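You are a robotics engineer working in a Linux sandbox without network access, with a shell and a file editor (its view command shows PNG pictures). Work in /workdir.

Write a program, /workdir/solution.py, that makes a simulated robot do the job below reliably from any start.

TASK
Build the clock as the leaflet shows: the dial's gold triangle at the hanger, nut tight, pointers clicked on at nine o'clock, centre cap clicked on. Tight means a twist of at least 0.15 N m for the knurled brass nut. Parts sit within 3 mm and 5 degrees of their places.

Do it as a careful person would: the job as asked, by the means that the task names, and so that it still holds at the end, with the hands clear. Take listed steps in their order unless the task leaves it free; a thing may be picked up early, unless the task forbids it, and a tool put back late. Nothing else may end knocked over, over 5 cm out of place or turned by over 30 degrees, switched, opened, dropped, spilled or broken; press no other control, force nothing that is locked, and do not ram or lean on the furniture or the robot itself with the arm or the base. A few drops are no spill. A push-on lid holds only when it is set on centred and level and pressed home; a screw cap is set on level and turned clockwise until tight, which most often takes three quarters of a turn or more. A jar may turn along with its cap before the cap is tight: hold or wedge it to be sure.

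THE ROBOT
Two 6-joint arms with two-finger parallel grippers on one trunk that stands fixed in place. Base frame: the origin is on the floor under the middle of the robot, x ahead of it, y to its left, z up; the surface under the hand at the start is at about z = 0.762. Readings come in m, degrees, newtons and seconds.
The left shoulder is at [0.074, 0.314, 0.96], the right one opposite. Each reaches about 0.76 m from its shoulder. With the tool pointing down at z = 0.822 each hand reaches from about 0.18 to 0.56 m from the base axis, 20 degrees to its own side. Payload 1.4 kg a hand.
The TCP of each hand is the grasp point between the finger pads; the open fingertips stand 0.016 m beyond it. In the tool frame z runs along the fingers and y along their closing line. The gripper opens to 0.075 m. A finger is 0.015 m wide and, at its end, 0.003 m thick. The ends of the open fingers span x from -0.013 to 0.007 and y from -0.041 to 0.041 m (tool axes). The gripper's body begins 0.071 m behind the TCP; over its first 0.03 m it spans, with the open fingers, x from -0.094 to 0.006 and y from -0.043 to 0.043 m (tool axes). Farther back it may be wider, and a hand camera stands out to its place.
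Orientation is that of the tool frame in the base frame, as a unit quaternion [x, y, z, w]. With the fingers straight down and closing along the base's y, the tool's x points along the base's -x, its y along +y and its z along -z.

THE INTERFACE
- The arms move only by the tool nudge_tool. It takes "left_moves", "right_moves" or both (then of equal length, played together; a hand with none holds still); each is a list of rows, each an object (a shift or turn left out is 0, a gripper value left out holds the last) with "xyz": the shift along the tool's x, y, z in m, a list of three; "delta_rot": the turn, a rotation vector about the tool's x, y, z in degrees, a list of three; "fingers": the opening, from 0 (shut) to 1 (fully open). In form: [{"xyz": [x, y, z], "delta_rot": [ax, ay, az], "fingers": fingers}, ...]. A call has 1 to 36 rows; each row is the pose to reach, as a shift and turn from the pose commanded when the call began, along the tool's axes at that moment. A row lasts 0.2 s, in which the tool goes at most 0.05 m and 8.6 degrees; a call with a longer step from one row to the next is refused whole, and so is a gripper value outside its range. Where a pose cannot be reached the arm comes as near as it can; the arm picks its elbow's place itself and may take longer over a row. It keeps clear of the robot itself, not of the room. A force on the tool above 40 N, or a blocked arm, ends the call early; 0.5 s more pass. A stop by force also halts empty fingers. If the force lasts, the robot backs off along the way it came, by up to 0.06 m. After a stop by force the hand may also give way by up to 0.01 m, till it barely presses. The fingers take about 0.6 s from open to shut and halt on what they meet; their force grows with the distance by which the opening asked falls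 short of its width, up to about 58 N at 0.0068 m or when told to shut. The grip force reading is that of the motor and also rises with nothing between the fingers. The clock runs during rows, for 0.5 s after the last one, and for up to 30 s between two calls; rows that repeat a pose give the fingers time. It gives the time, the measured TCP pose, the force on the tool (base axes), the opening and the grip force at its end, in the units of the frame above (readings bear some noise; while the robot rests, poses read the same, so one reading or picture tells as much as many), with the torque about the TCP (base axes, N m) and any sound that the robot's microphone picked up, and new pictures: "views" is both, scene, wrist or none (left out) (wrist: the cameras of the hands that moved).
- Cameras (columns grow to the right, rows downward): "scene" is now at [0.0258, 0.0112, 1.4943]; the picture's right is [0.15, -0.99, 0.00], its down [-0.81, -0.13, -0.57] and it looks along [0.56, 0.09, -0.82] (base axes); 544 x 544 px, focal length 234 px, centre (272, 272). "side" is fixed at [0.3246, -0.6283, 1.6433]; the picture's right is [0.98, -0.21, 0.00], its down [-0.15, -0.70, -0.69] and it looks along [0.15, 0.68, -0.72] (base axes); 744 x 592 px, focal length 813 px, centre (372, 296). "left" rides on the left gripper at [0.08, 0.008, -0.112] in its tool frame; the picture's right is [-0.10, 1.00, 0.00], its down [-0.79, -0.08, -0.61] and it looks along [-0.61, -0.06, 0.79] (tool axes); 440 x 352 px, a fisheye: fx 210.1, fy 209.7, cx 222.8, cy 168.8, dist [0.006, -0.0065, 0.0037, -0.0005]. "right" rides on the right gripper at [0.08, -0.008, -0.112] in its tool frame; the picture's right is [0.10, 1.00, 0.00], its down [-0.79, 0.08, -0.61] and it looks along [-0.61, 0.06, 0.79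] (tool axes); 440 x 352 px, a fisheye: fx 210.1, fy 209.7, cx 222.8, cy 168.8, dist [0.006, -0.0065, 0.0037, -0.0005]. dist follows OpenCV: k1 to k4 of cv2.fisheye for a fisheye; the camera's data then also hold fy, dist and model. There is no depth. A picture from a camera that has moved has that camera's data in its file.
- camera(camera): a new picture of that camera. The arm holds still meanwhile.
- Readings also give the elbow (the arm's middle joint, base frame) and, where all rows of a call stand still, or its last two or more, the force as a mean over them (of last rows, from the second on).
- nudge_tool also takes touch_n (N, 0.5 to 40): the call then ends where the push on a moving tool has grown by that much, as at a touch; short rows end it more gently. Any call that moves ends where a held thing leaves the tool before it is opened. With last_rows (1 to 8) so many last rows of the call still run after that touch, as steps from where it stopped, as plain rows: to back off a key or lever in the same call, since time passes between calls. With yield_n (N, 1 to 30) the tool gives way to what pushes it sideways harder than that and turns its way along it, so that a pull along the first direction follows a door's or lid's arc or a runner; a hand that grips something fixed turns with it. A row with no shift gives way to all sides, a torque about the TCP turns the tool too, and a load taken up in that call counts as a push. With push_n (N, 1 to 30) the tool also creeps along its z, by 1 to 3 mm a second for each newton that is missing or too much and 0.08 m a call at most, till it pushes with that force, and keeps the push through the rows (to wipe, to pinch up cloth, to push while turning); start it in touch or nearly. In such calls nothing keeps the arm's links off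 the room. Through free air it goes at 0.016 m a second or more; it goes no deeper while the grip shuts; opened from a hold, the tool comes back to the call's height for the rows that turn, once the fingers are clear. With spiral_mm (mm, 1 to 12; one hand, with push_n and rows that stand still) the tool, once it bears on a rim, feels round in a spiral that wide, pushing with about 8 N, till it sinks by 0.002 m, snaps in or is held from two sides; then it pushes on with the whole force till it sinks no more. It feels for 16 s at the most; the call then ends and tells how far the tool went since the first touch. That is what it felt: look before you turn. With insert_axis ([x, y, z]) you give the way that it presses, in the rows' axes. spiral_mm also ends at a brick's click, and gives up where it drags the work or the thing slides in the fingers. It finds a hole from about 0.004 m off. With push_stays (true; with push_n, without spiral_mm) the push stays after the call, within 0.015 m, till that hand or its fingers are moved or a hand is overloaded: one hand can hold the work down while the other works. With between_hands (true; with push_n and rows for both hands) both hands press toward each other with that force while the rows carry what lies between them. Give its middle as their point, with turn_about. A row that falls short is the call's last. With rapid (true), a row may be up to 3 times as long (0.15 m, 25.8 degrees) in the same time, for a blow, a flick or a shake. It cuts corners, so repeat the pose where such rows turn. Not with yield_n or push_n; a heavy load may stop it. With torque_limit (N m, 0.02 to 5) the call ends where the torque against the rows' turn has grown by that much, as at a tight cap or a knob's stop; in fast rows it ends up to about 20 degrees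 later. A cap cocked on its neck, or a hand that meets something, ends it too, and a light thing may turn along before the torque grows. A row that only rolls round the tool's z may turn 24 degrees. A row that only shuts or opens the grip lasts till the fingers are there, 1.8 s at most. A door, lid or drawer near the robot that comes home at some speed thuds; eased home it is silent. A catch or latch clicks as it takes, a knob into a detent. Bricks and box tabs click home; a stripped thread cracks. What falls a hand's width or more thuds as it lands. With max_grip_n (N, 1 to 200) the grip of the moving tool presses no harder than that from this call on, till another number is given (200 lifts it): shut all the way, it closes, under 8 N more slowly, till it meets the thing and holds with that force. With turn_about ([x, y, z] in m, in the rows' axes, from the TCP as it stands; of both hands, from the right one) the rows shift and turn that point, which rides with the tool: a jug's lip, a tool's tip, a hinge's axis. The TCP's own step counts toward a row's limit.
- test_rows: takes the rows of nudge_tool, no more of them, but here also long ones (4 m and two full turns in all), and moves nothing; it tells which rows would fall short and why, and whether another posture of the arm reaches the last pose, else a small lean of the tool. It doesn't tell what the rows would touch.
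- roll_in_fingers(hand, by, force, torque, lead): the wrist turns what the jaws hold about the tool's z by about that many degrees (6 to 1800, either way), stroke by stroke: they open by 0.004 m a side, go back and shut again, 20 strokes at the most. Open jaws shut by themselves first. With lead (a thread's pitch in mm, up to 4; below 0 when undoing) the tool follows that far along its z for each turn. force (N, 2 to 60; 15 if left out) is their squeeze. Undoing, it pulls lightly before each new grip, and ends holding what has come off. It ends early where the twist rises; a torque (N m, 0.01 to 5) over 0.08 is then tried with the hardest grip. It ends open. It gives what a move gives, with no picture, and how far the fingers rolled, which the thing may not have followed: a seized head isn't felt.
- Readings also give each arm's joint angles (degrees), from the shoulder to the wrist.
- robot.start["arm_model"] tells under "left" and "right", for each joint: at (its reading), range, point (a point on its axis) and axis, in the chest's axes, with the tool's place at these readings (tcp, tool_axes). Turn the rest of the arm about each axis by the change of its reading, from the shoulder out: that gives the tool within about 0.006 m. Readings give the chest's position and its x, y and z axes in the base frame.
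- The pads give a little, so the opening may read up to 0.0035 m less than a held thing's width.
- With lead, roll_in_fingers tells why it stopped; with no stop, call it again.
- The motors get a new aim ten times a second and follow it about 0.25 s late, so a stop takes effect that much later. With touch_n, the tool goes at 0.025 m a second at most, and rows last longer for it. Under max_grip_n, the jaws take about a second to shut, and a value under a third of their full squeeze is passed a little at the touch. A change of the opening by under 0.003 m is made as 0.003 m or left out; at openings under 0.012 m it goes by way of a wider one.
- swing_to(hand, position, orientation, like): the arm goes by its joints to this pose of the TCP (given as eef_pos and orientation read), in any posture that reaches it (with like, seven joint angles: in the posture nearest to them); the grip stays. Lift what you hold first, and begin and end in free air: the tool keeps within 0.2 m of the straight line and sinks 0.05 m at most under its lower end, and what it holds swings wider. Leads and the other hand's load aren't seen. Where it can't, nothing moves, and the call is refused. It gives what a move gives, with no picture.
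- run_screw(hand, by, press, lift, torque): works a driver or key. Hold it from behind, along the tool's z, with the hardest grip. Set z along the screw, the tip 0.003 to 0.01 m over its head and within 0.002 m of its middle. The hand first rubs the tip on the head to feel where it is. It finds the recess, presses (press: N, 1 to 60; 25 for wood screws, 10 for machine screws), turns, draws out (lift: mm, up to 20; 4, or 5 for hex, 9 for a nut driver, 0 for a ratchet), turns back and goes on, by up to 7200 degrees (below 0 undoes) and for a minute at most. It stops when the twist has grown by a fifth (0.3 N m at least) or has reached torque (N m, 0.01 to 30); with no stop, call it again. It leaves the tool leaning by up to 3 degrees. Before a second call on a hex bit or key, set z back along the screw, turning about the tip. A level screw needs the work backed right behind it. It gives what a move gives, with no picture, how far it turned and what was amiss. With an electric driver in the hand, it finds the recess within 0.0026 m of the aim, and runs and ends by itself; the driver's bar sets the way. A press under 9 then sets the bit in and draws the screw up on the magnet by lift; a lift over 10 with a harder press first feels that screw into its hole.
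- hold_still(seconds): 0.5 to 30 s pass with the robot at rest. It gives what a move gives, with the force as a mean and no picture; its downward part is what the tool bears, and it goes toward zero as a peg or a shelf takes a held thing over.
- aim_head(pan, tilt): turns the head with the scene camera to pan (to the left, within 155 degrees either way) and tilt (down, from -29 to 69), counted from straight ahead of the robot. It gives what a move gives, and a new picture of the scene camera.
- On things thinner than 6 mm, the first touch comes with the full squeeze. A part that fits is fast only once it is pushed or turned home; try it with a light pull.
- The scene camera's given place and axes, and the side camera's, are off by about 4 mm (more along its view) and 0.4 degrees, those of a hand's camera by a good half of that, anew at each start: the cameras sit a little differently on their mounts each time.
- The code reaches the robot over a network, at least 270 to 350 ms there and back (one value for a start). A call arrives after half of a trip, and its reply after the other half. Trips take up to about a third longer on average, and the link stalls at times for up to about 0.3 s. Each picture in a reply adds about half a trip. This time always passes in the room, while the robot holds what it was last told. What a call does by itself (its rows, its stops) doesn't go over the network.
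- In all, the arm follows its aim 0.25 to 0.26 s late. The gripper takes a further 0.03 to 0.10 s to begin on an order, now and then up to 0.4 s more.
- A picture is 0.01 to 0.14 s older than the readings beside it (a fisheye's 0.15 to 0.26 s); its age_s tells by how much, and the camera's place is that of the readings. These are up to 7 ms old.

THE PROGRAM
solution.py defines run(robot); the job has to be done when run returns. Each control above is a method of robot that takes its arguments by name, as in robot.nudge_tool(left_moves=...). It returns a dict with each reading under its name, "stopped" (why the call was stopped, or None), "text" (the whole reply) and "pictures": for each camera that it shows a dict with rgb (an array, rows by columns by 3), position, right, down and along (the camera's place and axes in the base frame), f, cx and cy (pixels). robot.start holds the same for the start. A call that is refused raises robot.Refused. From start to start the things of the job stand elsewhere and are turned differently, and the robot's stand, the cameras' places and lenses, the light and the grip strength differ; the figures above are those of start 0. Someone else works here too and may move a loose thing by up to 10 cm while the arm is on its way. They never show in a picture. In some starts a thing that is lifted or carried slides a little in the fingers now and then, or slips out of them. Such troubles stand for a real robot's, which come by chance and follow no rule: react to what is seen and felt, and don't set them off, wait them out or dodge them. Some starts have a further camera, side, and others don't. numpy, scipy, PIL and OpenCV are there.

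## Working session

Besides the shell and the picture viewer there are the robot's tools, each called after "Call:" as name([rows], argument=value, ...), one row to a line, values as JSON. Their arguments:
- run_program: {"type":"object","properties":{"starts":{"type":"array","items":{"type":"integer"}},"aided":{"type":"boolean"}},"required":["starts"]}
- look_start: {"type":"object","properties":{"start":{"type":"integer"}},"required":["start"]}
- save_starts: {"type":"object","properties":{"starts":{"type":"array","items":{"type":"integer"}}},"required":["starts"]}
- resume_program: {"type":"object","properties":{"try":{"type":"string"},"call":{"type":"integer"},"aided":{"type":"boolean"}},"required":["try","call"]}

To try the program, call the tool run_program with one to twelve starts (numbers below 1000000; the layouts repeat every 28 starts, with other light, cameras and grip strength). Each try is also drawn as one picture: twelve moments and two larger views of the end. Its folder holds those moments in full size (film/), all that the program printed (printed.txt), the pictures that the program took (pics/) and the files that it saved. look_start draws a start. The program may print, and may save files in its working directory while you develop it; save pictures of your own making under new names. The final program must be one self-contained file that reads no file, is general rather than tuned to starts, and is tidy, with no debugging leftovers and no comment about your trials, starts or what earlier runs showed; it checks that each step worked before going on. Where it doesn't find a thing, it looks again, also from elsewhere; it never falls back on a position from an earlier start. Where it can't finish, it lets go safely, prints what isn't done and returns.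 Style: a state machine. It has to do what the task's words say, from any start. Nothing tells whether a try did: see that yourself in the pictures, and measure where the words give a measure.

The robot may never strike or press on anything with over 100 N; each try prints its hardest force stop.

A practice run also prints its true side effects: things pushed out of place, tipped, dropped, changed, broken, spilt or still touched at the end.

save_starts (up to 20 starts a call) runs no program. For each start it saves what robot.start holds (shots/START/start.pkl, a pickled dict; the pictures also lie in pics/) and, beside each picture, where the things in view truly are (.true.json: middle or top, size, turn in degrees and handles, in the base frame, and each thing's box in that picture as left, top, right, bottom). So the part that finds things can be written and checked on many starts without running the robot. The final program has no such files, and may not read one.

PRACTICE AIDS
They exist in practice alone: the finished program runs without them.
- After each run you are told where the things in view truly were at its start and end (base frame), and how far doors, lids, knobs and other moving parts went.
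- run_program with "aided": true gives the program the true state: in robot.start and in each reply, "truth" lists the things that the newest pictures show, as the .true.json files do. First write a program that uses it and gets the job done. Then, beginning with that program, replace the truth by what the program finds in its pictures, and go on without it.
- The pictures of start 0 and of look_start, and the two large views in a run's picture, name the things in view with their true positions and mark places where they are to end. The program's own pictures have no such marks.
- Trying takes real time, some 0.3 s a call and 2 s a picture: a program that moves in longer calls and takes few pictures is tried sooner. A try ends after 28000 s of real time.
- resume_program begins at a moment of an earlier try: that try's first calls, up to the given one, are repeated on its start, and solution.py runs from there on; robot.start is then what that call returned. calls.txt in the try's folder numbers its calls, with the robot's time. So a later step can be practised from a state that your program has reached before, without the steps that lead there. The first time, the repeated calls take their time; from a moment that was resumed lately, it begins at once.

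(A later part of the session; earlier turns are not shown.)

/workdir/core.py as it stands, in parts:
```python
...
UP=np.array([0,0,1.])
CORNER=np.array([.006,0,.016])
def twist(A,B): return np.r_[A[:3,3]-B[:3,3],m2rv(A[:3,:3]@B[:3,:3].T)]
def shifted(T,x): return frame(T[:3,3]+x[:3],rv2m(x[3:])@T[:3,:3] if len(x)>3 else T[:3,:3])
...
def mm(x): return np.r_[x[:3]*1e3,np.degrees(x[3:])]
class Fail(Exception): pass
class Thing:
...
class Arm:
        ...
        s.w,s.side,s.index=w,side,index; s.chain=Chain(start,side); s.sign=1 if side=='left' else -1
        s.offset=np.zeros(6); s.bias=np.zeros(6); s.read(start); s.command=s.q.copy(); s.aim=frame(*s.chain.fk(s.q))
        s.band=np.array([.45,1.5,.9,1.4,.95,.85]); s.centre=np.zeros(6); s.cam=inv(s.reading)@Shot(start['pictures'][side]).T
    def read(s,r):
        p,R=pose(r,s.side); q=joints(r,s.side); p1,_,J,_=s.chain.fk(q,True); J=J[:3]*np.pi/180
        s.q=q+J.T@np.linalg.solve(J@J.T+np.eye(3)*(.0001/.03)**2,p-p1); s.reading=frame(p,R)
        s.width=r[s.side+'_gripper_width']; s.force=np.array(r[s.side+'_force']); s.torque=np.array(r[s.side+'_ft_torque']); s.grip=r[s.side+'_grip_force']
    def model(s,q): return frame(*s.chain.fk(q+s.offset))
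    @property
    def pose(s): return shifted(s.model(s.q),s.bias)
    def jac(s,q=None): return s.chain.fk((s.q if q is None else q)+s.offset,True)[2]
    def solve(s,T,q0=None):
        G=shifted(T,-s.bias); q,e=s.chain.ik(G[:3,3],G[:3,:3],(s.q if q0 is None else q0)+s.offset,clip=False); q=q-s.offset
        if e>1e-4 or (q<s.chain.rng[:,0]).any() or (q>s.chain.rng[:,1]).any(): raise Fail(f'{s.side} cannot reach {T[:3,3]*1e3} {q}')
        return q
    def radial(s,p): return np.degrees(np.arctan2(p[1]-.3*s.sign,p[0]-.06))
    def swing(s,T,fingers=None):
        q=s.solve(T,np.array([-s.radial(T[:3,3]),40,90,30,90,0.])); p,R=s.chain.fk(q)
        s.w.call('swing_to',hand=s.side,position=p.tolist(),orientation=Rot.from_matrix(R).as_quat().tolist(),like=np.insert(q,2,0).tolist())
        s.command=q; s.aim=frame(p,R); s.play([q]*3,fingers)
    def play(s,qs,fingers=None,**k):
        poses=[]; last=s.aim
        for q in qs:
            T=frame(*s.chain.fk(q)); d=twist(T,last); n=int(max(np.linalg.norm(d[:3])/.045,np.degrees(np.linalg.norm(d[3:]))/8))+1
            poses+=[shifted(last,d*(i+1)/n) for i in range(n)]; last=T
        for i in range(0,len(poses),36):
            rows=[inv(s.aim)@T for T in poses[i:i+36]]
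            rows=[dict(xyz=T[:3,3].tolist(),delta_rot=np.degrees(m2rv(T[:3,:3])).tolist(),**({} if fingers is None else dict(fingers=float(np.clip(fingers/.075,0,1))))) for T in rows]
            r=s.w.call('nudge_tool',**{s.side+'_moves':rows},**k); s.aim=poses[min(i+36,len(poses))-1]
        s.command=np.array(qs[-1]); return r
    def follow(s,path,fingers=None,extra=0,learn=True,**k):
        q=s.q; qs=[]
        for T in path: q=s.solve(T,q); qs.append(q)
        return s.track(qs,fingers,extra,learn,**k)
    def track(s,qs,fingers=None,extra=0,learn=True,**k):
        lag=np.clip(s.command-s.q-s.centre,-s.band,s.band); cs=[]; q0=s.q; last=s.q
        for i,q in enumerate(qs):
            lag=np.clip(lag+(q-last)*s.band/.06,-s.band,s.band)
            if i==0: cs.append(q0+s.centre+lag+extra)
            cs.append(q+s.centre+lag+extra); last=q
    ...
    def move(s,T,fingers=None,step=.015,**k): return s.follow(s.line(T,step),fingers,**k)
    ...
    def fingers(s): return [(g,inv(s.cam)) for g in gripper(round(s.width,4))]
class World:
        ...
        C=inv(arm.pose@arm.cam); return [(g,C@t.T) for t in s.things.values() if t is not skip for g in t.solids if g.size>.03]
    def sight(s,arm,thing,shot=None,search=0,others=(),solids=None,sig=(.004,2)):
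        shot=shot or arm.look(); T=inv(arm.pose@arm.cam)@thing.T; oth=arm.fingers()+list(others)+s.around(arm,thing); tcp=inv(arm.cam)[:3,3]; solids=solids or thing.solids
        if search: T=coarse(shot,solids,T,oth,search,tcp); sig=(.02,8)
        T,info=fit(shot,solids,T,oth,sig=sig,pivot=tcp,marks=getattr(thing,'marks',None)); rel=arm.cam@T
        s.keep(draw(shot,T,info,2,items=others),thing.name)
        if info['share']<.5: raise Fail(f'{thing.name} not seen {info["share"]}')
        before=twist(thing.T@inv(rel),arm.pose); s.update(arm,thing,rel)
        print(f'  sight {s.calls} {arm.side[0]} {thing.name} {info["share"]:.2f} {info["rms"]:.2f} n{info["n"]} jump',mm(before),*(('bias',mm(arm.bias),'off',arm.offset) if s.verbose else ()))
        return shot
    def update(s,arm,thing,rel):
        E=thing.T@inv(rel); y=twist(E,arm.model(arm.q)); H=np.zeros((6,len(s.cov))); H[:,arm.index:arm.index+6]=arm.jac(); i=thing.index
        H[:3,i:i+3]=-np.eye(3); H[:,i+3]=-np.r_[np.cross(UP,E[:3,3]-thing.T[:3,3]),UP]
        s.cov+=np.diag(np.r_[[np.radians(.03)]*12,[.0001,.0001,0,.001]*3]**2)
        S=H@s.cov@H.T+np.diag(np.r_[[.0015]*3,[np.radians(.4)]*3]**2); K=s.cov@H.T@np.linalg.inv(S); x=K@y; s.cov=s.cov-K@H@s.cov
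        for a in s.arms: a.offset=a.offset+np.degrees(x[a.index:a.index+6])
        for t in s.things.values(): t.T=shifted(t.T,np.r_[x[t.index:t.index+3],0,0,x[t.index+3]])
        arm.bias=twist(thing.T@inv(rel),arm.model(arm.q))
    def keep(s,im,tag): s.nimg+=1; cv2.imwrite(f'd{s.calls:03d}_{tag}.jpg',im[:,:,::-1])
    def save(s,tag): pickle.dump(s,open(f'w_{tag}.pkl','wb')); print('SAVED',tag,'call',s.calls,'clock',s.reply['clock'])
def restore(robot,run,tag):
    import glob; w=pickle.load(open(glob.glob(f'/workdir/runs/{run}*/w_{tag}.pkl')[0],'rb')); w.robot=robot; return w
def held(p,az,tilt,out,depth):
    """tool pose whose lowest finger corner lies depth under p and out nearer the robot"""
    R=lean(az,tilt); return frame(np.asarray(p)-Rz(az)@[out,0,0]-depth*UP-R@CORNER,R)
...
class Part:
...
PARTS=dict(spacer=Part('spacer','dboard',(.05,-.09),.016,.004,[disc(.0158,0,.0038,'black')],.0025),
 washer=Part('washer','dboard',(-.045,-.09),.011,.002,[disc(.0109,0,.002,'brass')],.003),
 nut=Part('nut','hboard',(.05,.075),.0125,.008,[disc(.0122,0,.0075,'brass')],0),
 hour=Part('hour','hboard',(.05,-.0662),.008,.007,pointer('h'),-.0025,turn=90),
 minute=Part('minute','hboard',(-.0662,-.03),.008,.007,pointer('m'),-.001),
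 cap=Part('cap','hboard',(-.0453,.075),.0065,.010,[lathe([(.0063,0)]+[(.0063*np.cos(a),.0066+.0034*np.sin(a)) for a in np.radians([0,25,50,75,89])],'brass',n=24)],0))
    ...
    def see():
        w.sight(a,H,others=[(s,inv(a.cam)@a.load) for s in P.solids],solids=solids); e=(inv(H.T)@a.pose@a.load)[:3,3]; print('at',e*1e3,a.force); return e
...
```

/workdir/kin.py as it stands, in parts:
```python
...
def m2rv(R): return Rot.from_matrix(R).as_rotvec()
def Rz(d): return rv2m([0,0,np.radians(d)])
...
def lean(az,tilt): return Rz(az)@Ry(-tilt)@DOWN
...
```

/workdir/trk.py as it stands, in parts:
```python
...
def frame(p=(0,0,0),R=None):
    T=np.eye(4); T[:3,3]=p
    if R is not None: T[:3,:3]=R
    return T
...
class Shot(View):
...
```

```bash
cd /workdir; python3 - <<'E'
s=open('core.py').read()
s=s.replace("""    @property
    def pose(s): return shifted(s.model(s.q),s.bias)""","""    @property
    def link(s): d=s.command-s.q; return s.q-GAP*np.clip(d/.08,-1,1)-FLEX*d
    @property
    def pose(s): return shifted(s.model(s.link),s.bias)
    def creep(s,T,point=np.zeros(3),tol=.0003,step=.0015,tries=25,most=1.6,log=False):
        if not hasattr(s,'kick'): s.kick=np.array([[.62,2.2,1.4,1.5,1.25,1.1]]*2)
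        goal=app(T,point)
        for n in range(tries):
            P=s.pose; e=goal-app(P,point); rot=m2rv(T[:3,:3]@P[:3,:3].T)
            if log: print('    creep',n,e*1e3,np.degrees(rot),s.force,end='')
            if (np.abs(e)<tol).all(): break
            J=s.jac(); J[:3]+=np.cross(J[3:].T,P[:3,:3]@point).T; J*=np.pi/180
            e=e*min(1,step/np.linalg.norm(e)); wr=.004
            A=np.vstack([J[:3],wr*J[3:],np.diag(COST)]); dq=np.linalg.lstsq(A,np.r_[e,wr*rot,np.zeros(6)],rcond=None)[0]
            lever=np.linalg.norm(J[:3],axis=0); go=np.abs(dq)*lever>.4*np.min(tol); go[np.argmax(np.abs(dq)*lever)]=True
            way=np.sign(dq); i=((way>0)*1,np.arange(6)); before=s.link; size=s.kick[i]+np.abs(dq)/YIELD
            s.play([np.where(go,before+way*size,s.command),np.where(go,before+dq+way*.3*s.kick[i],s.command)])
            got=(s.link-before)*way; short=np.abs(dq)-got
            adj=np.clip(.7*short/YIELD+np.where(got<.25*np.abs(dq),.04*KICK,0),-.15*KICK,.15*KICK)
            s.kick[i]=np.clip(s.kick[i]+np.where(go,adj,0),.5*KICK,most*KICK)
            if log: print(' want',np.round(dq*go*100).astype(int),'got',np.round(got*way*100).astype(int))
        if log: print('\\n    kick',np.round(s.kick,2).tolist())
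        return goal-app(s.pose,point),n""")
s=s.replace("class Fail(","GAP=np.array([.17,0,0,0,.12,.12]); FLEX=np.array([.0,.035,.035,.035,0,0]); KICK=np.array([.62,2.2,1.4,1.5,1.25,1.1]); YIELD=np.array([.5,.7,.9,.35,.45,.45]); COST=np.array([.0008,.002,.003,.0004,.0005,.001])\nclass Fail(")
s=s.replace("y=twist(E,arm.model(arm.q))","y=twist(E,arm.model(arm.link))").replace("arm.bias=twist(thing.T@inv(rel),arm.model(arm.q))","arm.bias=twist(thing.T@inv(rel),arm.model(arm.link))")
open('core.py','w').write(s)
E
cat > solution.py <<'E'
import sys; sys.path.insert(0,'/workdir')
from core import *
def run(robot):
    w=restore(robot,'009','seen'); L,R=w.arms; w.verbose=False
    H=w.things['holder']; S=H.T[:3,3]; B=w.things['hboard']
    L.move(frame([.33,.3,.93],lean(0,20)),step=.03)
    P=PARTS['nut']; p=(B.T@P.home)[:3,3]; print(p,S,R.radial(p),R.radial(S))
    R.move(held(B.T[:3,3]+.10*UP,25,30,.03,0),step=.03,fingers=.045); w.sight(R,B,search=9); w.sight(R,B)
    R.move(held(p+.04*UP,30,34,0,0),step=.02); w.sight(R,B,search=3)
    w.save('over')
    T=held(p+.02*UP,30,34,0,0); R.move(T); w.sight(R,B)
    rng=np.random.default_rng(0)
    for k in range(8):
        T1=shifted(T,rng.normal(size=3)*.002); print(k,R.creep(T1,CORNER,log=k in(0,1,5))); w.sight(R,B)
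E
```

```text
(no output)
```

Call:
resume_program(try="009_start3", call=16, aided=true)

```text
start 3: the program ran to its end; ended at 173 s after 112 calls; force stops 0; side effects: none; picture: runs/017_start3/film.png
truly, at the start (base frame, m): black rubber spacer middle [0.559, 0.249, 0.759], turned -98.0 degrees; poured clock dial middle [0.537, 0.383, 0.797], turned -28.0 degrees; brass washer middle [0.465, 0.262, 0.758], turned -98.0 degrees; knurled brass nut middle [0.588, -0.121, 0.761], turned -87.0 degrees; short hour pointer middle [0.595, -0.244, 0.76], turned -87.0 degrees; long minute pointer middle [0.506, -0.231, 0.76], turned -87.0 degrees; brass centre cap middle [0.494, -0.127, 0.762], turned -87.0 degrees; gold bottle lid middle [0.293, -0.601, 0.778], turned to 0.0 degrees (shut 0.0, open 150.0); gold bottle cap middle [0.293, -0.611, 0.778], turned 2.0 degrees; berry bottle lid middle [0.193, -0.605, 0.778], turned to 0.0 degrees (shut 0.0, open 150.0); berry bottle cap middle [0.194, -0.615, 0.778], turned 6.0 degrees; copper jar cap middle [0.14, -0.614, 0.787], turned 2.0 degrees; gold paint bottle middle [0.295, -0.655, 0.778], turned 2.0 degrees; berry paint bottle middle [0.199, -0.658, 0.778], turned 6.0 degrees; violet bottle lid middle [0.089, -0.605, 0.778], turned to 0.0 degrees (shut 0.0, open 150.0); violet bottle cap middle [0.09, -0.615, 0.778], turned 4.0 degrees
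truly, at the end (base frame, m): black rubber spacer middle [0.559, 0.249, 0.759], turned -98.0 degrees; poured clock dial middle [0.537, 0.383, 0.797], turned -28.0 degrees; brass washer middle [0.465, 0.262, 0.758], turned -98.0 degrees; knurled brass nut middle [0.588, -0.121, 0.761], turned -87.0 degrees; short hour pointer middle [0.595, -0.244, 0.76], turned -87.0 degrees; long minute pointer middle [0.506, -0.231, 0.76], turned -87.0 degrees; brass centre cap middle [0.494, -0.127, 0.762], turned -87.0 degrees; hands board middle [0.543, -0.199, 0.751], turned -87.0 degrees; clock movement middle [0.565, 0.06, 0.831], turned -90.0 degrees; movement holder middle [0.53, 0.06, 0.775], turned -90.0 degrees; clock leaflet middle [0.809, 0.025, 0.873], turned -102.0 degrees; dial board middle [0.522, 0.345, 0.771], turned -98.0 degrees; clean stir stick middle [0.604, -0.461, 0.839], turned 171.0 degrees; stick pot middle [0.6, -0.485, 0.804], turned 0.0 degrees; clean stir stick middle [0.577, -0.493, 0.839], turned -69.0 degrees; clean stir stick middle [0.619, -0.501, 0.839], turned 48.0 degrees
truly, parts that move: gold bottle lid turns from 0 (shut) to 150 (open) degrees: 0 at the start, 0 to 0 on the way, 0 at the end; berry bottle lid turns from 0 (shut) to 150 (open) degrees: 0 at the start, 0 to 0 on the way, 0 at the end; violet bottle lid turns from 0 (shut) to 150 (open) degrees: 0 at the start, 0 to 0 on the way, 0 at the end
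 0.3] [ 0.9 -0.1  0.3] want [-1  7  0  0  0  0] got [ -7   5  16 -14  -1   0]
    creep 19 [0.2 0.5 0.4] [0.  0.2 0.4] [-1.  -0.5  1. ] want [ 3 -3  0 -5 -4  0] got [ -2  -7 -18  16  -6   0]
    creep 20 [-0.4  0.3 -1. ] [-0.1  0.3  0.4] [0.9 0.4 0.4] want [4 9 2 0 0 0] got [  5  11   9 -19   1   0]
    creep 21 [-0.2 -0.   0.2] [-0.   0.3  0.3] [0.1 0.9 0.2]
    kick [[0.91, 2.66, 1.5, 1.56, 1.8, 1.1], [0.85, 1.97, 1.35, 1.53, 1.75, 1.1]]
1 (array([-0., -0.,  0.]), 21)
  sight 57 r hboard 0.99 0.20 n276 jump [-0.4  1.   0.7  0.1  0.   0.2]
2 (array([-0., -0., -0.]), 10)
  sight 68 r hboard 1.00 0.22 n273 jump [ 0.4 -0.8 -0.6 -0.  -0.1 -0.1]
3 (array([-0.,  0.,  0.]), 22)
  sight 91 r hboard 1.00 0.20 n289 jump [ 0.3  0.2  0.1 -0.1 -0.1  0. ]
4 (array([-0.,  0., -0.]), 3)
  sight 95 r hboard 1.00 0.21 n289 jump [-0.4  0.1  0.6  0.1  0.   0. ]
    creep 0 [ 3.6 -0.6  1.1] [-0.2 -0.9  0.1] [0.5 0.1 0.4] want [ -5   0   0 -29   6   0] got [ -7  -1   8 -39 -14   0]
    creep 1 [ 2.4 -0.8  0.7] [-0.4 -0.6  0.1] [-1.   0.1 -0.5] want [ -6   0   0 -27   7   0] got [ -5   2   3 -28  28   0]
    creep 2 [1.  0.2 0.6] [-0.2 -0.3  0.3] [-0.9 -0.1 -0.2] want [  0  -2   0 -22   0   0] got [ 15 -10  -8   2  13   0]
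    creep 3 [ 0.7 -1.  -0.7] [-0.2 -0.2  0.2] [ 0.4 -0.3 -0.7] want [ -8   9   0 -16  11   0] got [ -6   9   6 -12  17   0]
    creep 4 [0.5 0.1 0.3] [-0.  -0.1  0.3] [-0.8  0.2  0.2] want [  0   0   0 -10   0   0] got [-1  0  5 -6  0  0]
    creep 5 [0.5 0.2 0.4] [-0.  -0.1  0.4] [-1.5 -0.6  0. ] want [ 0 -2  0 -9  0  0] got [  1  -7 -13   6   0   0]
    creep 6 [-0.2 -0.1 -0.8] [-0.1  0.   0.3] [-0.1  0.1 -0.3] want [0 8 0 0 0 0] got [-16  18  10 -19 -11   0]
    creep 7 [-0.2  1.2  1. ] [-0.1 -0.1  0.5] [-0.7 -0.6  0.2] want [  8 -10  -2   5 -11   0] got [  1  -9 -11  13  15   0]
    creep 8 [-0.8  1.5 -0.2] [-0.  -0.   0.5] [1.1 1.  0. ] want [12  1  0  4 -9  0] got [ 12   3  13  -8 -11   0]
    creep 9 [0.2 0.2 0.7] [-0.1 -0.1  0.3] [-0.4  0.1  0.1] want [ 0 -6  0  0  0  0] got [ -1  -4 -12   9   0   0]
    creep 10 [-0.2  0.2 -0.2] [-0.1 -0.   0.4] [ 0.2  0.1 -0.5]
    kick [[0.98, 2.92, 0.83, 1.99, 1.6, 1.1], [0.99, 2.01, 1.07, 1.36, 1.46, 1.1]]
5 (array([-0.,  0., -0.]), 10)
  sight 106 r hboard 1.00 0.22 n290 jump [-0.1  0.4 -0.8 -0.   0.   0. ]
6 (array([-0.,  0.,  0.]), 10)
  sight 117 r hboard 1.00 0.19 n270 jump [ 0.1 -0.3  0.8  0.  -0.  -0. ]
7 (array([-0.,  0.,  0.]), 10)
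  sight 128 r hboard 1.00 0.18 n277 jump [-0.1  0.2 -1.  -0.   0.   0.1]
```

```bash
cd /workdir
python3 - <<'E'
s=open('core.py').read()
s+='''

def servo(w,a,see,goal,point,tol=.0003,step=.002,tries=14,most=1.7,log=True,js=(0,1,3)):
    """pulses on three joints till point (tool frame) is at goal()"""
    if not hasattr(a,'kick'): a.kick=np.array([KICK]*2)
    js=list(js); e=goal()-app(a.pose,point); stuck=0
    for n in range(tries):
        J=a.jac(); J=(J[:3]+np.cross(J[3:].T,a.pose[:3,:3]@point).T)[:,js]*np.pi/180
        if (np.abs(e)<tol).all(): break
        d=e.copy(); d[:2]*=min(1,step/np.linalg.norm(d[:2])); d[2]=np.clip(d[2],-step,step)
        dq=np.zeros(6); dq[js]=np.linalg.solve(J,d); size=np.zeros(6); size[js]=np.abs(dq[js])*np.linalg.norm(J,axis=0); go=(size>.5*np.min(tol))|(size==size.max())
        way=np.sign(dq); i=((way>0)*1,np.arange(6)); at=a.link; amp=a.kick[i]+np.abs(dq)/YIELD
        r=a.play([np.where(go,at+way*amp,a.command),np.where(go,at+dq+way*.3*a.kick[i],a.command)],views='wrist')
        see(Shot(r['pictures'][a.side])); e1=goal()-app(a.pose,point); got=np.zeros(6); got[js]=np.linalg.solve(J,e-e1); e=e1
        adj=np.clip(.7*(np.abs(dq)-got*way)/YIELD+np.where(got*way<.25*np.abs(dq),.04*KICK,0),-.15*KICK,.15*KICK)
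        a.kick[i]=np.clip(a.kick[i]+np.where(go,adj,0),.5*KICK,most*KICK)
        if log: print('    servo',w.calls,'want',np.round(dq*go*100).astype(int)[js],'got',np.round(got*100).astype(int)[js],'amp',np.round(amp*100).astype(int)[js],'e',e*1e3,'F',a.force)
    return e
'''
s=s.replace("def sight(s,arm,thing,shot=None,search=0,others=(),solids=None,sig=(.004,2)):","def sight(s,arm,thing,shot=None,search=0,others=(),solids=None,sig=(.004,2),quiet=False):")
s=s.replace("        print(f'  sight {s.calls}","        if not quiet: print(f'  sight {s.calls}")
open('core.py','w').write(s)
E
cat > solution.py <<'E'
import sys; sys.path.insert(0,'/workdir')
from core import *
def run(robot):
    w=restore(robot,'017','over'); L,R=w.arms; w.verbose=False
    H=w.things['holder']; S=H.T[:3,3]; B=w.things['hboard']; P=PARTS['nut']
    p=(B.T@P.home)[:3,3]
    T=held(p+.02*UP,30,34,0,0); R.move(T); w.sight(R,B)
    rng=np.random.default_rng(0)
    for k in range(7):
        d=rng.normal(size=3)*.002+.02*UP; print(k); servo(w,R,lambda sh:w.sight(R,B,sh,quiet=True),lambda:(B.T@P.home)[:3,3]+d,CORNER)
E
grep SAVED runs/017_start3/printed.txt
```

```text
SAVED over call 22 clock 41.5
```

Call:
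resume_program(try="017_start3", call=22)

```text
start 3: the program ran to its end; ended at 149 s after 72 calls; force stops 0; side effects: none; picture: runs/018_start3/film.png
truly, at the start (base frame, m): black rubber spacer middle [0.559, 0.249, 0.759], turned -98.0 degrees; poured clock dial middle [0.537, 0.383, 0.797], turned -28.0 degrees; brass washer middle [0.465, 0.262, 0.758], turned -98.0 degrees; knurled brass nut middle [0.588, -0.121, 0.761], turned -87.0 degrees; short hour pointer middle [0.595, -0.244, 0.76], turned -87.0 degrees; long minute pointer middle [0.506, -0.231, 0.76], turned -87.0 degrees; brass centre cap middle [0.494, -0.127, 0.762], turned -87.0 degrees; gold bottle lid middle [0.293, -0.601, 0.778], turned to 0.0 degrees (shut 0.0, open 150.0); gold bottle cap middle [0.293, -0.611, 0.778], turned 2.0 degrees; berry bottle lid middle [0.193, -0.605, 0.778], turned to 0.0 degrees (shut 0.0, open 150.0); berry bottle cap middle [0.194, -0.615, 0.778], turned 6.0 degrees; copper jar cap middle [0.14, -0.614, 0.787], turned 2.0 degrees; gold paint bottle middle [0.295, -0.655, 0.778], turned 2.0 degrees; berry paint bottle middle [0.199, -0.658, 0.778], turned 6.0 degrees; violet bottle lid middle [0.089, -0.605, 0.778], turned to 0.0 degrees (shut 0.0, open 150.0); violet bottle cap middle [0.09, -0.615, 0.778], turned 4.0 degrees
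truly, at the end (base frame, m): black rubber spacer middle [0.559, 0.249, 0.759], turned -98.0 degrees; poured clock dial middle [0.537, 0.383, 0.797], turned -28.0 degrees; brass washer middle [0.465, 0.262, 0.758], turned -98.0 degrees; knurled brass nut middle [0.588, -0.121, 0.761], turned -87.0 degrees; short hour pointer middle [0.595, -0.244, 0.76], turned -87.0 degrees; long minute pointer middle [0.506, -0.231, 0.76], turned -87.0 degrees; brass centre cap middle [0.494, -0.127, 0.762], turned -87.0 degrees; hands board middle [0.543, -0.199, 0.751], turned -87.0 degrees; clock movement middle [0.565, 0.06, 0.831], turned -90.0 degrees; movement holder middle [0.53, 0.06, 0.775], turned -90.0 degrees; clock leaflet middle [0.809, 0.025, 0.873], turned -102.0 degrees; dial board middle [0.522, 0.345, 0.771], turned -98.0 degrees; clean stir stick middle [0.604, -0.461, 0.839], turned 171.0 degrees; stick pot middle [0.6, -0.485, 0.804], turned 0.0 degrees; clean stir stick middle [0.577, -0.493, 0.839], turned -69.0 degrees; clean stir stick middle [0.619, -0.501, 0.839], turned 48.0 degrees
truly, parts that move: gold bottle lid turns from 0 (shut) to 150 (open) degrees: 0 at the start, 0 to 0 on the way, 0 at the end; berry bottle lid turns from 0 (shut) to 150 (open) degrees: 0 at the start, 0 to 0 on the way, 0 at the end; violet bottle lid turns from 0 (shut) to 150 (open) degrees: 0 at the start, 0 to 0 on the way, 0 at the end
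3] amp [143 328 148] e [0.7 2.2 1.3] F [ 0.4 -0.4 -0.3]
    servo 71 want [ 17 -10 -20] got [ 16 -15  -8] amp [140 345 194] e [ 0.4  0.5 -0.2] F [ 0.2  1.1 -1.6]
    servo 72 want [  4   6 -17] got [ 1  0 -1] amp [113 250 206] e [ 0.4  0.3 -0.3] F [-0.4  0.4  0.4]
    servo 73 want [  2   6 -15] got [  1  56 -11] amp [110 265 226] e [1.7 0.7 4.6] F [-0.7 -1.5  0.6]
    servo 74 want [  0 -16 -30] got [  1  -1 -55] amp [108 349 278] e [-0.5 -0.1  3.6] F [ 0.3 -1.   0.1]
    servo 75 want [  0 -29  35] got [  1 -36  10] amp [106 391 262] e [-1.2 -0.5  0.5] F [ 0.3 -0.6 -0.4]
    servo 76 want [  0 -14  42] got [ 1 -4 71] amp [ 97 362 302] e [1.5 0.4 1.4] F [ 0.3  0.5 -0.1]
    servo 77 want [  0 -10 -30] got [  0 -17 -31] amp [ 99 367 253] e [-0.2 -0.2 -0.7] F [ 1.8  0.2 -0.1]
    servo 78 want [0 7 0] got [ 0  0 -1] amp [ 99 234 166] e [-0.3 -0.3 -0.7] F [-1.2 -0.2  0.5]
    servo 79 want [-2  7  0] got [-2  1  0] amp [100 249 168] e [-0.3 -0.1 -0.6] F [-0.2 -0.5  1.3]
    servo 80 want [0 6 0] got [-1  2  1] amp [ 97 263 168] e [-0.2  0.  -0.4] F [0.1 0.  0.3]
6
    servo 81 want [ 13   9 -44] got [ 13  31 -49] amp [132 271 292] e [1.4 1.7 1.9] F [ 0.3 -0.2  0.2]
    servo 82 want [ 11 -15 -29] got [ 24 -66 -71] amp [128 367 238] e [-2.7 -1.9 -5.4] F [0.4 0.2 0. ]
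    servo 83 want [-6 14 36] got [-32   1  46] amp [109 257 263] e [-1.9  1.5 -4.4] F [-0.3  0.  -0.4]
    servo 84 want [18 20 11] got [-1 27  1] amp [131 287 170] e [-1.1  1.9 -2. ] F [-1.6 -0.1  0.5]
    servo 85 want [21 23 -9] got [ 0 57 -5] amp [147 285 159] e [0.5 2.3 3.2] F [1.  0.3 0.8]
    servo 86 want [ 18 -20  -9] got [ 18  -1 -42] amp [142 341 166] e [-0.7  0.2  2.4] F [ 1.8  0.3 -0.1]
    servo 87 want [  4 -29  36] got [  5 -32  16] amp [113 382 266] e [-0.8 -0.4 -0.3] F [ 1.5  0.4 -0.1]
    servo 88 want [ 0 -2 23] got [  0 -25   5] amp [ 89 341 251] e [-1.4 -0.5 -2.5] F [ 3.1  0.2 -0.5]
    servo 89 want [ 0 17 23] got [ 1  1 16] amp [ 89 243 275] e [-0.8 -0.4 -2.2] F [ 0.5 -0.1  0.5]
    servo 90 want [ 0 21  4] got [0 9 2] amp [ 90 274 235] e [-0.4 -0.3 -1.3] F [-0.5  0.1  1.2]
    servo 91 want [-2 14  0] got [ 0 27  0] amp [ 91 276 231] e [ 0.4 -0.1  1.1] F [-1.8  0.1 -0.2]
    servo 92 want [ -2 -13   0] got [-11  -1   1] amp [ 96 332 232] e [0.1 0.9 1.1] F [-0.6 -0.3 -0.7]
    servo 93 want [  9 -12   0] got [  4 -34   1] amp [123 352 230] e [-0.8  0.2 -2. ] F [0.6 0.1 0.2]
    servo 94 want [ 5 22  0] got [12  8  0] amp [116 274 230] e [-0.2 -0.8 -1.3] F [-0.8  0.9  0. ]
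```

```bash
cd /workdir; cat runs/018_start3/printed.txt
```

```text
  sight 24 r hboard 0.99 0.20 n314 jump [-0.5 -0.3 -1.4 -0.1  0.1  0.1]
0
    servo 25 want [  9 -16 -30] got [  9  18 -14] amp [ 80 243 237] e [4.  2.7 9.6] F [1.5 0.5 0.9]
    servo 26 want [  6 -16 -33] got [  1   0 -28] amp [ 75 276 267] e [2.9 2.3 9.1] F [0.4 0.6 0.3]
    servo 27 want [  7 -16 -32] got [  0  -1 -50] amp [ 87 300 274] e [0.8 1.6 8.1] F [ 1.5  0.3 -0.5]
    servo 28 want [ 13 -19 -15] got [  4  -9 -27] amp [107 328 203] e [-0.4  0.8  6.9] F [ 2.7  0.1 -0.4]
    servo 29 want [  9 -26  24] got [13 -5  7] amp [108 349 219] e [ 0.1 -0.4  6.5] F [ 0.8  0.5 -1.4]
    servo 30 want [ -4 -26  20] got [  0 -49  28] amp [ 71 378 231] e [-0.3 -0.5  2.6] F [ 2.9  0.  -0.6]
    servo 31 want [ -5 -28  31] got [ -1 -32  34] amp [ 80 358 246] e [ 0.1 -0.3  0.2] F [1.1 0.6 0.4]
    servo 32 want [-4 -3  0] got [ 0 -1  1] amp [ 86 318 157] e [ 0.1 -0.3  0.2] F [1.8 0.5 0.3]
    servo 33 want [-4 -2  0] got [-1 -1  0] amp [ 94 329 155] e [ 0.1 -0.3  0.1] F [ 0.7  0.2 -0.2]
1
    servo 34 want [-11   4   4] got [-8  0  4] amp [112 226 163] e [-0.  -0.3 -0.4] F [-0.5 -0.9 -0.4]
    servo 35 want [-3  4  0] got [-6  3  2] amp [101 240 137] e [-0.1  0.3 -0.1] F [ 0.2 -0.8  1. ]
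2
    servo 36 want [ 13  35 -65] got [  1  41 -77] amp [110 284 323] e [0.5 2.6 0.1] F [0.1 0.7 0.6]
    servo 37 want [ 18   4 -27] got [  6   2 -23] amp [130 234 192] e [-0.1  1.8 -0.1] F [ 0.1 -0.5 -0.4]
    servo 38 want [ 18   4 -14] got [30  1  3] amp [139 236 161] e [ 0.9 -0.9  0. ] F [0.  0.3 0.8]
    servo 39 want [-12   3 -16] got [ -5  12 -21] amp [115 237 191] e [ 0.3 -0.6  0.8] F [-0.2  0.   0.6]
    servo 40 want [-7 -9  4] got [ 0  1 -1] amp [113 340 163] e [ 0.3 -0.5  0.8] F [ 1.5 -0.4  0. ]
    servo 41 want [ -6 -10   6] got [-2 -2  1] amp [118 359 184] e [ 0.2 -0.3  0.7] F [ 1.1  1.5 -1.6]
    servo 42 want [-4 -8  5] got [ 0 -8  2] amp [113 374 197] e [-0.  -0.4 -0.1] F [ 0.3  0.6 -1.6]
    servo 43 want [-4  0  0] got [-1 -1  1] amp [113 224 198] e [-0.  -0.3 -0.1] F [ 1.   0.  -0.4]
    servo 44 want [-3  0  0] got [-1 -1  2] amp [111 226 195] e [ 0.  -0.2 -0.2] F [ 2.1 -0.3 -1.2]
3
    servo 45 want [ -6 -28  68] got [ -2 -78  78] amp [117 401 383] e [-4.5 -3.  -4.5] F [ 1.2  0.7 -0.2]
    servo 46 want [-6 15 35] got [-8  8 73] amp [117 245 269] e [-1.6 -1.3 -2.4] F [-0.7  1.1  0.3]
    servo 47 want [-8 16 33] got [-3  1 13] amp [118 253 240] e [-1.1 -0.8 -2.1] F [ 0. -1.  0.]
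    servo 48 want [-5 19 17] got [-4 28 20] amp [116 281 216] e [0.4 0.  0.9] F [ 0.3 -0.8  0.4]
    servo 49 want [ 0 -9  0] got [0 0 1] amp [108 342 145] e [0.5 0.1 0.9] F [ 1.7 -0.1 -0.5]
    servo 50 want [ 0 -9 -4] got [ -1 -37   2] amp [107 360 148] e [-0.5 -0.2 -2.4] F [ 0.8  0.3 -0.6]
    servo 51 want [ 0 23  0] got [0 0 2] amp [106 276 164] e [-0.5 -0.1 -2.3] F [1.4 0.6 0. ]
    servo 52 want [ 0 23 -6] got [  0  21 -26] amp [ 94 308 172] e [-0.9 -0.2 -0.8] F [0.8 0.3 0.3]
    servo 53 want [ 0  6 17] got [-1 26  6] amp [ 94 285 210] e [0.1 0.2 1.7] F [-0.7 -0.2 -0.2]
    servo 54 want [  0 -21  11] got [ -1 -29   6] amp [ 96 349 216] e [-0.6  0.1 -0.9] F [1.1 0.8 0.2]
    servo 55 want [3 9 6] got [ 0  0 24] amp [ 99 269 211] e [ 0.4  0.4 -0.4] F [-0.4 -0.1  0.6]
    servo 56 want [  3   8 -18] got [ 1 26  1] amp [106 285 185] e [1.2 0.6 1.9] F [ 0.2 -0.4 -0.2]
    servo 57 want [  2 -18 -19] got [  1  -3 -68] amp [107 337 208] e [-1.6 -0.4  0.5] F [ 2.5  1.2 -0.5]
    servo 58 want [  0 -15  50] got [ -1 -52  26] amp [105 356 315] e [-2.1 -0.6 -3.8] F [ 0.9  0.8 -0.1]
4
    servo 59 want [ 8 15 33] got [ 2  5 67] amp [119 278 288] e [-1.4  1.  -4.7] F [ 0.6 -0.2  1.1]
    servo 60 want [15 20  8] got [19 37  1] amp [135 295 195] e [ 0.3 -0.3 -1.3] F [-1.7 -0.3 -1.4]
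    servo 61 want [ -4  18 -19] got [-11  58 -23] amp [114 276 188] e [0.9 0.9 3.5] F [-1.2 -0.3  0.3]
    servo 62 want [  7 -20 -11] got [ 0 -1 -2] amp [113 330 155] e [0.8 0.9 3.4] F [-1.   0.4 -0.3]
    servo 63 want [  7 -21  -8] got [ 11 -16  -9] amp [118 359 170] e [ 0.2 -0.3  1.8] F [-0.7 -0.1 -1.5]
    servo 64 want [ -4 -23  15] got [  0 -27   6] amp [104 366 236] e [-0.4 -0.5 -0.6] F [ 1.4  0.2 -0.4]
    servo 65 want [-4  5  9] got [-2 -1 44] amp [112 223 236] e [1.3 0.2 0.1] F [-1.1  0.1 -0.7]
    servo 66 want [ -2   6 -35] got [ -2   9 -40] amp [110 240 246] e [-0.1 -0.1  0.2] F [-1.9 -0.4  0.5]
5
    servo 67 want [-11 -17 -27] got [-49 -37 -95] amp [127 353 214] e [-3.4  2.1 -2.9] F [ 1.1 -0.3 -0.2]
    servo 68 want [16 18 17] got [ 0  0 19] amp [131 254 237] e [-2.6  2.3 -2.5] F [-2.  -0.4 -0.2]
    servo 69 want [18 20  9] got [ 1 33 51] amp [141 284 209] e [0.5 3.1 1.4] F [ 0.   0.4 -0.1]
    servo 70 want [ 19 -13 -12] got [10 -1 -3] amp [143 328 148] e [0.7 2.2 1.3] F [ 0.4 -0.4 -0.3]
    servo 71 want [ 17 -10 -20] got [ 16 -15  -8] amp [140 345 194] e [ 0.4  0.5 -0.2] F [ 0.2  1.1 -1.6]
    servo 72 want [  4   6 -17] got [ 1  0 -1] amp [113 250 206] e [ 0.4  0.3 -0.3] F [-0.4  0.4  0.4]
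    servo 73 want [  2   6 -15] got [  1  56 -11] amp [110 265 226] e [1.7 0.7 4.6] F [-0.7 -1.5  0.6]
    servo 74 want [  0 -16 -30] got [  1  -1 -55] amp [108 349 278] e [-0.5 -0.1  3.6] F [ 0.3 -1.   0.1]
    servo 75 want [  0 -29  35] got [  1 -36  10] amp [106 391 262] e [-1.2 -0.5  0.5] F [ 0.3 -0.6 -0.4]
    servo 76 want [  0 -14  42] got [ 1 -4 71] amp [ 97 362 302] e [1.5 0.4 1.4] F [ 0.3  0.5 -0.1]
    servo 77 want [  0 -10 -30] got [  0 -17 -31] amp [ 99 367 253] e [-0.2 -0.2 -0.7] F [ 1.8  0.2 -0.1]
    servo 78 want [0 7 0] got [ 0  0 -1] amp [ 99 234 166] e [-0.3 -0.3 -0.7] F [-1.2 -0.2  0.5]
    servo 79 want [-2  7  0] got [-2  1  0] amp [100 249 168] e [-0.3 -0.1 -0.6] F [-0.2 -0.5  1.3]
    servo 80 want [0 6 0] got [-1  2  1] amp [ 97 263 168] e [-0.2  0.  -0.4] F [0.1 0.  0.3]
6
    servo 81 want [ 13   9 -44] got [ 13  31 -49] amp [132 271 292] e [1.4 1.7 1.9] F [ 0.3 -0.2  0.2]
    servo 82 want [ 11 -15 -29] got [ 24 -66 -71] amp [128 367 238] e [-2.7 -1.9 -5.4] F [0.4 0.2 0. ]
    servo 83 want [-6 14 36] got [-32   1  46] amp [109 257 263] e [-1.9  1.5 -4.4] F [-0.3  0.  -0.4]
    servo 84 want [18 20 11] got [-1 27  1] amp [131 287 170] e [-1.1  1.9 -2. ] F [-1.6 -0.1  0.5]
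    servo 85 want [21 23 -9] got [ 0 57 -5] amp [147 285 159] e [0.5 2.3 3.2] F [1.  0.3 0.8]
    servo 86 want [ 18 -20  -9] got [ 18  -1 -42] amp [142 341 166] e [-0.7  0.2  2.4] F [ 1.8  0.3 -0.1]
    servo 87 want [  4 -29  36] got [  5 -32  16] amp [113 382 266] e [-0.8 -0.4 -0.3] F [ 1.5  0.4 -0.1]
    servo 88 want [ 0 -2 23] got [  0 -25   5] amp [ 89 341 251] e [-1.4 -0.5 -2.5] F [ 3.1  0.2 -0.5]
    servo 89 want [ 0 17 23] got [ 1  1 16] amp [ 89 243 275] e [-0.8 -0.4 -2.2] F [ 0.5 -0.1  0.5]
    servo 90 want [ 0 21  4] got [0 9 2] amp [ 90 274 235] e [-0.4 -0.3 -1.3] F [-0.5  0.1  1.2]
    servo 91 want [-2 14  0] got [ 0 27  0] amp [ 91 276 231] e [ 0.4 -0.1  1.1] F [-1.8  0.1 -0.2]
    servo 92 want [ -2 -13   0] got [-11  -1   1] amp [ 96 332 232] e [0.1 0.9 1.1] F [-0.6 -0.3 -0.7]
    servo 93 want [  9 -12   0] got [  4 -34   1] amp [123 352 230] e [-0.8  0.2 -2. ] F [0.6 0.1 0.2]
    servo 94 want [ 5 22  0] got [12  8  0] amp [116 274 230] e [-0.2 -0.8 -1.3] F [-0.8  0.9  0. ]
```

```bash
cd /workdir; cat > solution.py <<'E'
import sys; sys.path.insert(0,'/workdir')
from core import *
def run(robot):
    w=restore(robot,'017','over'); L,R=w.arms; w.verbose=False
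    H=w.things['holder']; S=H.T[:3,3]; B=w.things['hboard']; P=PARTS['nut']
    p=(B.T@P.home)[:3,3]; np.set_printoptions(precision=2)
    T=held(p+.03*UP,30,34,0,0); R.move(T); w.sight(R,B); w.sight(R,B)
    def where(r):
        sh=Shot(r['pictures']['right']); X=inv(R.pose@R.cam)@B.T; X,i=fit(sh,B.solids,X,R.fingers(),sig=(.006,2),pivot=inv(R.cam)[:3,3]); return B0@inv(R.cam@X)
    B0=B.T.copy(); q0=R.solve(T); band=np.array([.45,1.9,1.1,1.4,.95,.9]); J=R.jac()*np.pi/180
    way=np.array([1,1,-1,-1,1,1.])
    for back,n in((.6,3),(.6,8),(1.2,3)):
        print('back',back,n)
        for k in range(6):
            a=q0-way*(band+back); b=q0+way*band; s=q0+way*(band-back)
            r=R.play([a,a,a]+[s+(b-s)*i/n for i in range(n+1)]+[b],views='wrist'); d=twist(where(r),T)
            print('  ',Rz(-30)@d[:3]*1e3,np.degrees(d[3:]),' dq vis',np.linalg.solve(J,d),'read',R.q-q0)
E
```

```text
(no output)
```

Call:
resume_program(try="017_start3", call=22)

```text
start 3: the program ran to its end; ended at 99 s after 21 calls; force stops 0; side effects: none; picture: runs/019_start3/film.png
truly, at the start (base frame, m): black rubber spacer middle [0.559, 0.249, 0.759], turned -98.0 degrees; poured clock dial middle [0.537, 0.383, 0.797], turned -28.0 degrees; brass washer middle [0.465, 0.262, 0.758], turned -98.0 degrees; knurled brass nut middle [0.588, -0.121, 0.761], turned -87.0 degrees; short hour pointer middle [0.595, -0.244, 0.76], turned -87.0 degrees; long minute pointer middle [0.506, -0.231, 0.76], turned -87.0 degrees; brass centre cap middle [0.494, -0.127, 0.762], turned -87.0 degrees; gold bottle lid middle [0.293, -0.601, 0.778], turned to 0.0 degrees (shut 0.0, open 150.0); gold bottle cap middle [0.293, -0.611, 0.778], turned 2.0 degrees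; berry bottle lid middle [0.193, -0.605, 0.778], turned to 0.0 degrees (shut 0.0, open 150.0); berry bottle cap middle [0.194, -0.615, 0.778], turned 6.0 degrees; copper jar cap middle [0.14, -0.614, 0.787], turned 2.0 degrees; gold paint bottle middle [0.295, -0.655, 0.778], turned 2.0 degrees; berry paint bottle middle [0.199, -0.658, 0.778], turned 6.0 degrees; violet bottle lid middle [0.089, -0.605, 0.778], turned to 0.0 degrees (shut 0.0, open 150.0); violet bottle cap middle [0.09, -0.615, 0.778], turned 4.0 degrees
truly, at the end (base frame, m): black rubber spacer middle [0.559, 0.249, 0.759], turned -98.0 degrees; poured clock dial middle [0.537, 0.383, 0.797], turned -28.0 degrees; brass washer middle [0.465, 0.262, 0.758], turned -98.0 degrees; knurled brass nut middle [0.588, -0.121, 0.761], turned -87.0 degrees; short hour pointer middle [0.595, -0.244, 0.76], turned -87.0 degrees; long minute pointer middle [0.506, -0.231, 0.76], turned -87.0 degrees; brass centre cap middle [0.494, -0.127, 0.762], turned -87.0 degrees; hands board middle [0.543, -0.199, 0.751], turned -87.0 degrees; clock movement middle [0.565, 0.06, 0.831], turned -90.0 degrees; movement holder middle [0.53, 0.06, 0.775], turned -90.0 degrees; clock leaflet middle [0.809, 0.025, 0.873], turned -102.0 degrees; dial board middle [0.522, 0.345, 0.771], turned -98.0 degrees; clean stir stick middle [0.604, -0.461, 0.839], turned 171.0 degrees; stick pot middle [0.6, -0.485, 0.804], turned 0.0 degrees; clean stir stick middle [0.577, -0.493, 0.839], turned -69.0 degrees; clean stir stick middle [0.619, -0.501, 0.839], turned 48.0 degrees
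truly, parts that move: gold bottle lid turns from 0 (shut) to 150 (open) degrees: 0 at the start, 0 to 0 on the way, 0 at the end; berry bottle lid turns from 0 (shut) to 150 (open) degrees: 0 at the start, 0 to 0 on the way, 0 at the end; violet bottle lid turns from 0 (shut) to 150 (open) degrees: 0 at the start, 0 to 0 on the way, 0 at the end
03 -1.1  -0.09 -0.05  0.07]
  sight 25 r hboard 1.00 0.20 n315 jump [ 0.08  0.12  0.09  0.02 -0.03  0.01]
back 0.6 3
   [-1.61 -1.79 -1.6 ] [-0.05  0.73 -0.12]  dq vis [-0.29  0.4  -0.62  0.94 -0.24 -0.05] read [-0.05  0.42 -0.3   0.34 -0.01  0.11]
   [-2.44 -1.48 -2.4 ] [-0.04  0.73 -0.1 ]  dq vis [-0.28  0.29 -0.21  0.64 -0.25 -0.07] read [-0.04  0.31  0.11  0.04 -0.02  0.11]
   [-2.23 -1.48 -1.97] [-0.06  0.74 -0.14]  dq vis [-0.27  0.3  -0.35  0.78 -0.2  -0.02] read [-0.    0.32  0.01  0.04  0.07  0.12]
   [-3.03 -1.12 -3.04] [-0.08  0.64 -0.14]  dq vis [-0.23  0.17  0.2   0.27 -0.15 -0.02] read [-0.01  0.21  0.48 -0.28  0.08  0.12]
   [-1.37 -1.36 -1.79] [-0.07  0.55 -0.14]  dq vis [-0.21  0.33 -0.38  0.6  -0.12 -0.01] read [ 0.02  0.4  -0.1   0.04  0.07  0.02]
   [-2.32 -1.08 -1.42] [-0.11  0.64 -0.1 ]  dq vis [-0.2   0.15 -0.18  0.68 -0.13 -0.05] read [0.04 0.22 0.06 0.01 0.09 0.11]
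back 0.6 8
   [-0.28 -1.36 -1.42] [-0.01  0.48 -0.07]  dq vis [-0.2   0.46 -0.69  0.69 -0.18 -0.04] read [ 0.03  0.49 -0.39  0.15  0.09  0.11]
   [-0.34 -1.77 -1.14] [ 0.11  0.49 -0.09]  dq vis [-0.29  0.42 -0.68  0.69 -0.32 -0.04] read [-0.08  0.46 -0.39  0.16 -0.11  0.01]
   [ 0.39 -1.77 -0.06] [ 0.27  0.19 -0.25]  dq vis [-0.28  0.23 -0.43  0.29 -0.29  0.14] read [-0.03  0.3  -0.19 -0.35 -0.02  0.32]
   [-1.06 -1.57 -0.83] [ 0.19  0.39 -0.08]  dq vis [-0.3   0.15 -0.18  0.35 -0.37 -0.03] read [-0.1   0.24  0.01 -0.16 -0.23  0.02]
   [-2.05 -2.17 -1.3 ] [ 0.03  0.73 -0.22]  dq vis [-0.36  0.27 -0.43  0.85 -0.29  0.01] read [-0.16  0.29 -0.1   0.25 -0.11  0.11]
   [-2.73 -1.78 -2.64] [-0.03  0.94 -0.21]  dq vis [-0.34  0.39 -0.42  0.93 -0.28  0.03] read [-0.11  0.41 -0.1   0.34 -0.12  0.12]
back 1.2 3
   [-3.66 -1.6  -2.13] [0.04 0.92 0.14]  dq vis [-0.4   0.14 -0.06  0.82 -0.55 -0.29] read [-0.17  0.22  0.2   0.14 -0.31 -0.09]
   [-1.81 -1.45 -1.85] [0.01 0.63 0.01]  dq vis [-0.28  0.29 -0.32  0.64 -0.32 -0.15] read [-0.05  0.37 -0.1  -0.08 -0.01  0.01]
   [-2.68 -0.85 -3.67] [-0.11  1.12  0.18]  dq vis [-0.26  0.63 -0.69  1.2  -0.43 -0.26] read [-0.04  0.65 -0.48  0.64 -0.21 -0.09]
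   [-3.49 -0.92 -2.5 ] [0.16 1.13 0.05]  dq vis [-0.37  0.29 -0.29  1.05 -0.64 -0.1 ] read [-0.14  0.33 -0.02  0.42 -0.41  0.01]
   [-3.62 -0.42 -3.38] [-0.04  1.14  0.07]  dq vis [-0.25  0.38 -0.28  1.02 -0.43 -0.12] read [-0.03  0.43 -0.04  0.4  -0.22  0.01]
   [-3.69 -1.64 -3.98] [-0.13  0.98 -0.02]  dq vis [-0.34  0.39 -0.11  0.71 -0.32 -0.18] read [-0.11  0.41  0.21  0.05 -0.12  0.02]
```

```bash
cd /workdir; head -12 runs/019_start3/printed.txt
```

```text
  sight 24 r hboard 1.00 0.19 n315 jump [-0.21 -0.03 -1.1  -0.09 -0.05  0.07]
  sight 25 r hboard 1.00 0.20 n315 jump [ 0.08  0.12  0.09  0.02 -0.03  0.01]
back 0.6 3
   [-1.61 -1.79 -1.6 ] [-0.05  0.73 -0.12]  dq vis [-0.29  0.4  -0.62  0.94 -0.24 -0.05] read [-0.05  0.42 -0.3   0.34 -0.01  0.11]
   [-2.44 -1.48 -2.4 ] [-0.04  0.73 -0.1 ]  dq vis [-0.28  0.29 -0.21  0.64 -0.25 -0.07] read [-0.04  0.31  0.11  0.04 -0.02  0.11]
   [-2.23 -1.48 -1.97] [-0.06  0.74 -0.14]  dq vis [-0.27  0.3  -0.35  0.78 -0.2  -0.02] read [-0.    0.32  0.01  0.04  0.07  0.12]
   [-3.03 -1.12 -3.04] [-0.08  0.64 -0.14]  dq vis [-0.23  0.17  0.2   0.27 -0.15 -0.02] read [-0.01  0.21  0.48 -0.28  0.08  0.12]
   [-1.37 -1.36 -1.79] [-0.07  0.55 -0.14]  dq vis [-0.21  0.33 -0.38  0.6  -0.12 -0.01] read [ 0.02  0.4  -0.1   0.04  0.07  0.02]
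   [-2.32 -1.08 -1.42] [-0.11  0.64 -0.1 ]  dq vis [-0.2   0.15 -0.18  0.68 -0.13 -0.05] read [0.04 0.22 0.06 0.01 0.09 0.11]
back 0.6 8
   [-0.28 -1.36 -1.42] [-0.01  0.48 -0.07]  dq vis [-0.2   0.46 -0.69  0.69 -0.18 -0.04] read [ 0.03  0.49 -0.39  0.15  0.09  0.11]
   [-0.34 -1.77 -1.14] [ 0.11  0.49 -0.09]  dq vis [-0.29  0.42 -0.68  0.69 -0.32 -0.04] read [-0.08  0.46 -0.39  0.16 -0.11  0.01]
```

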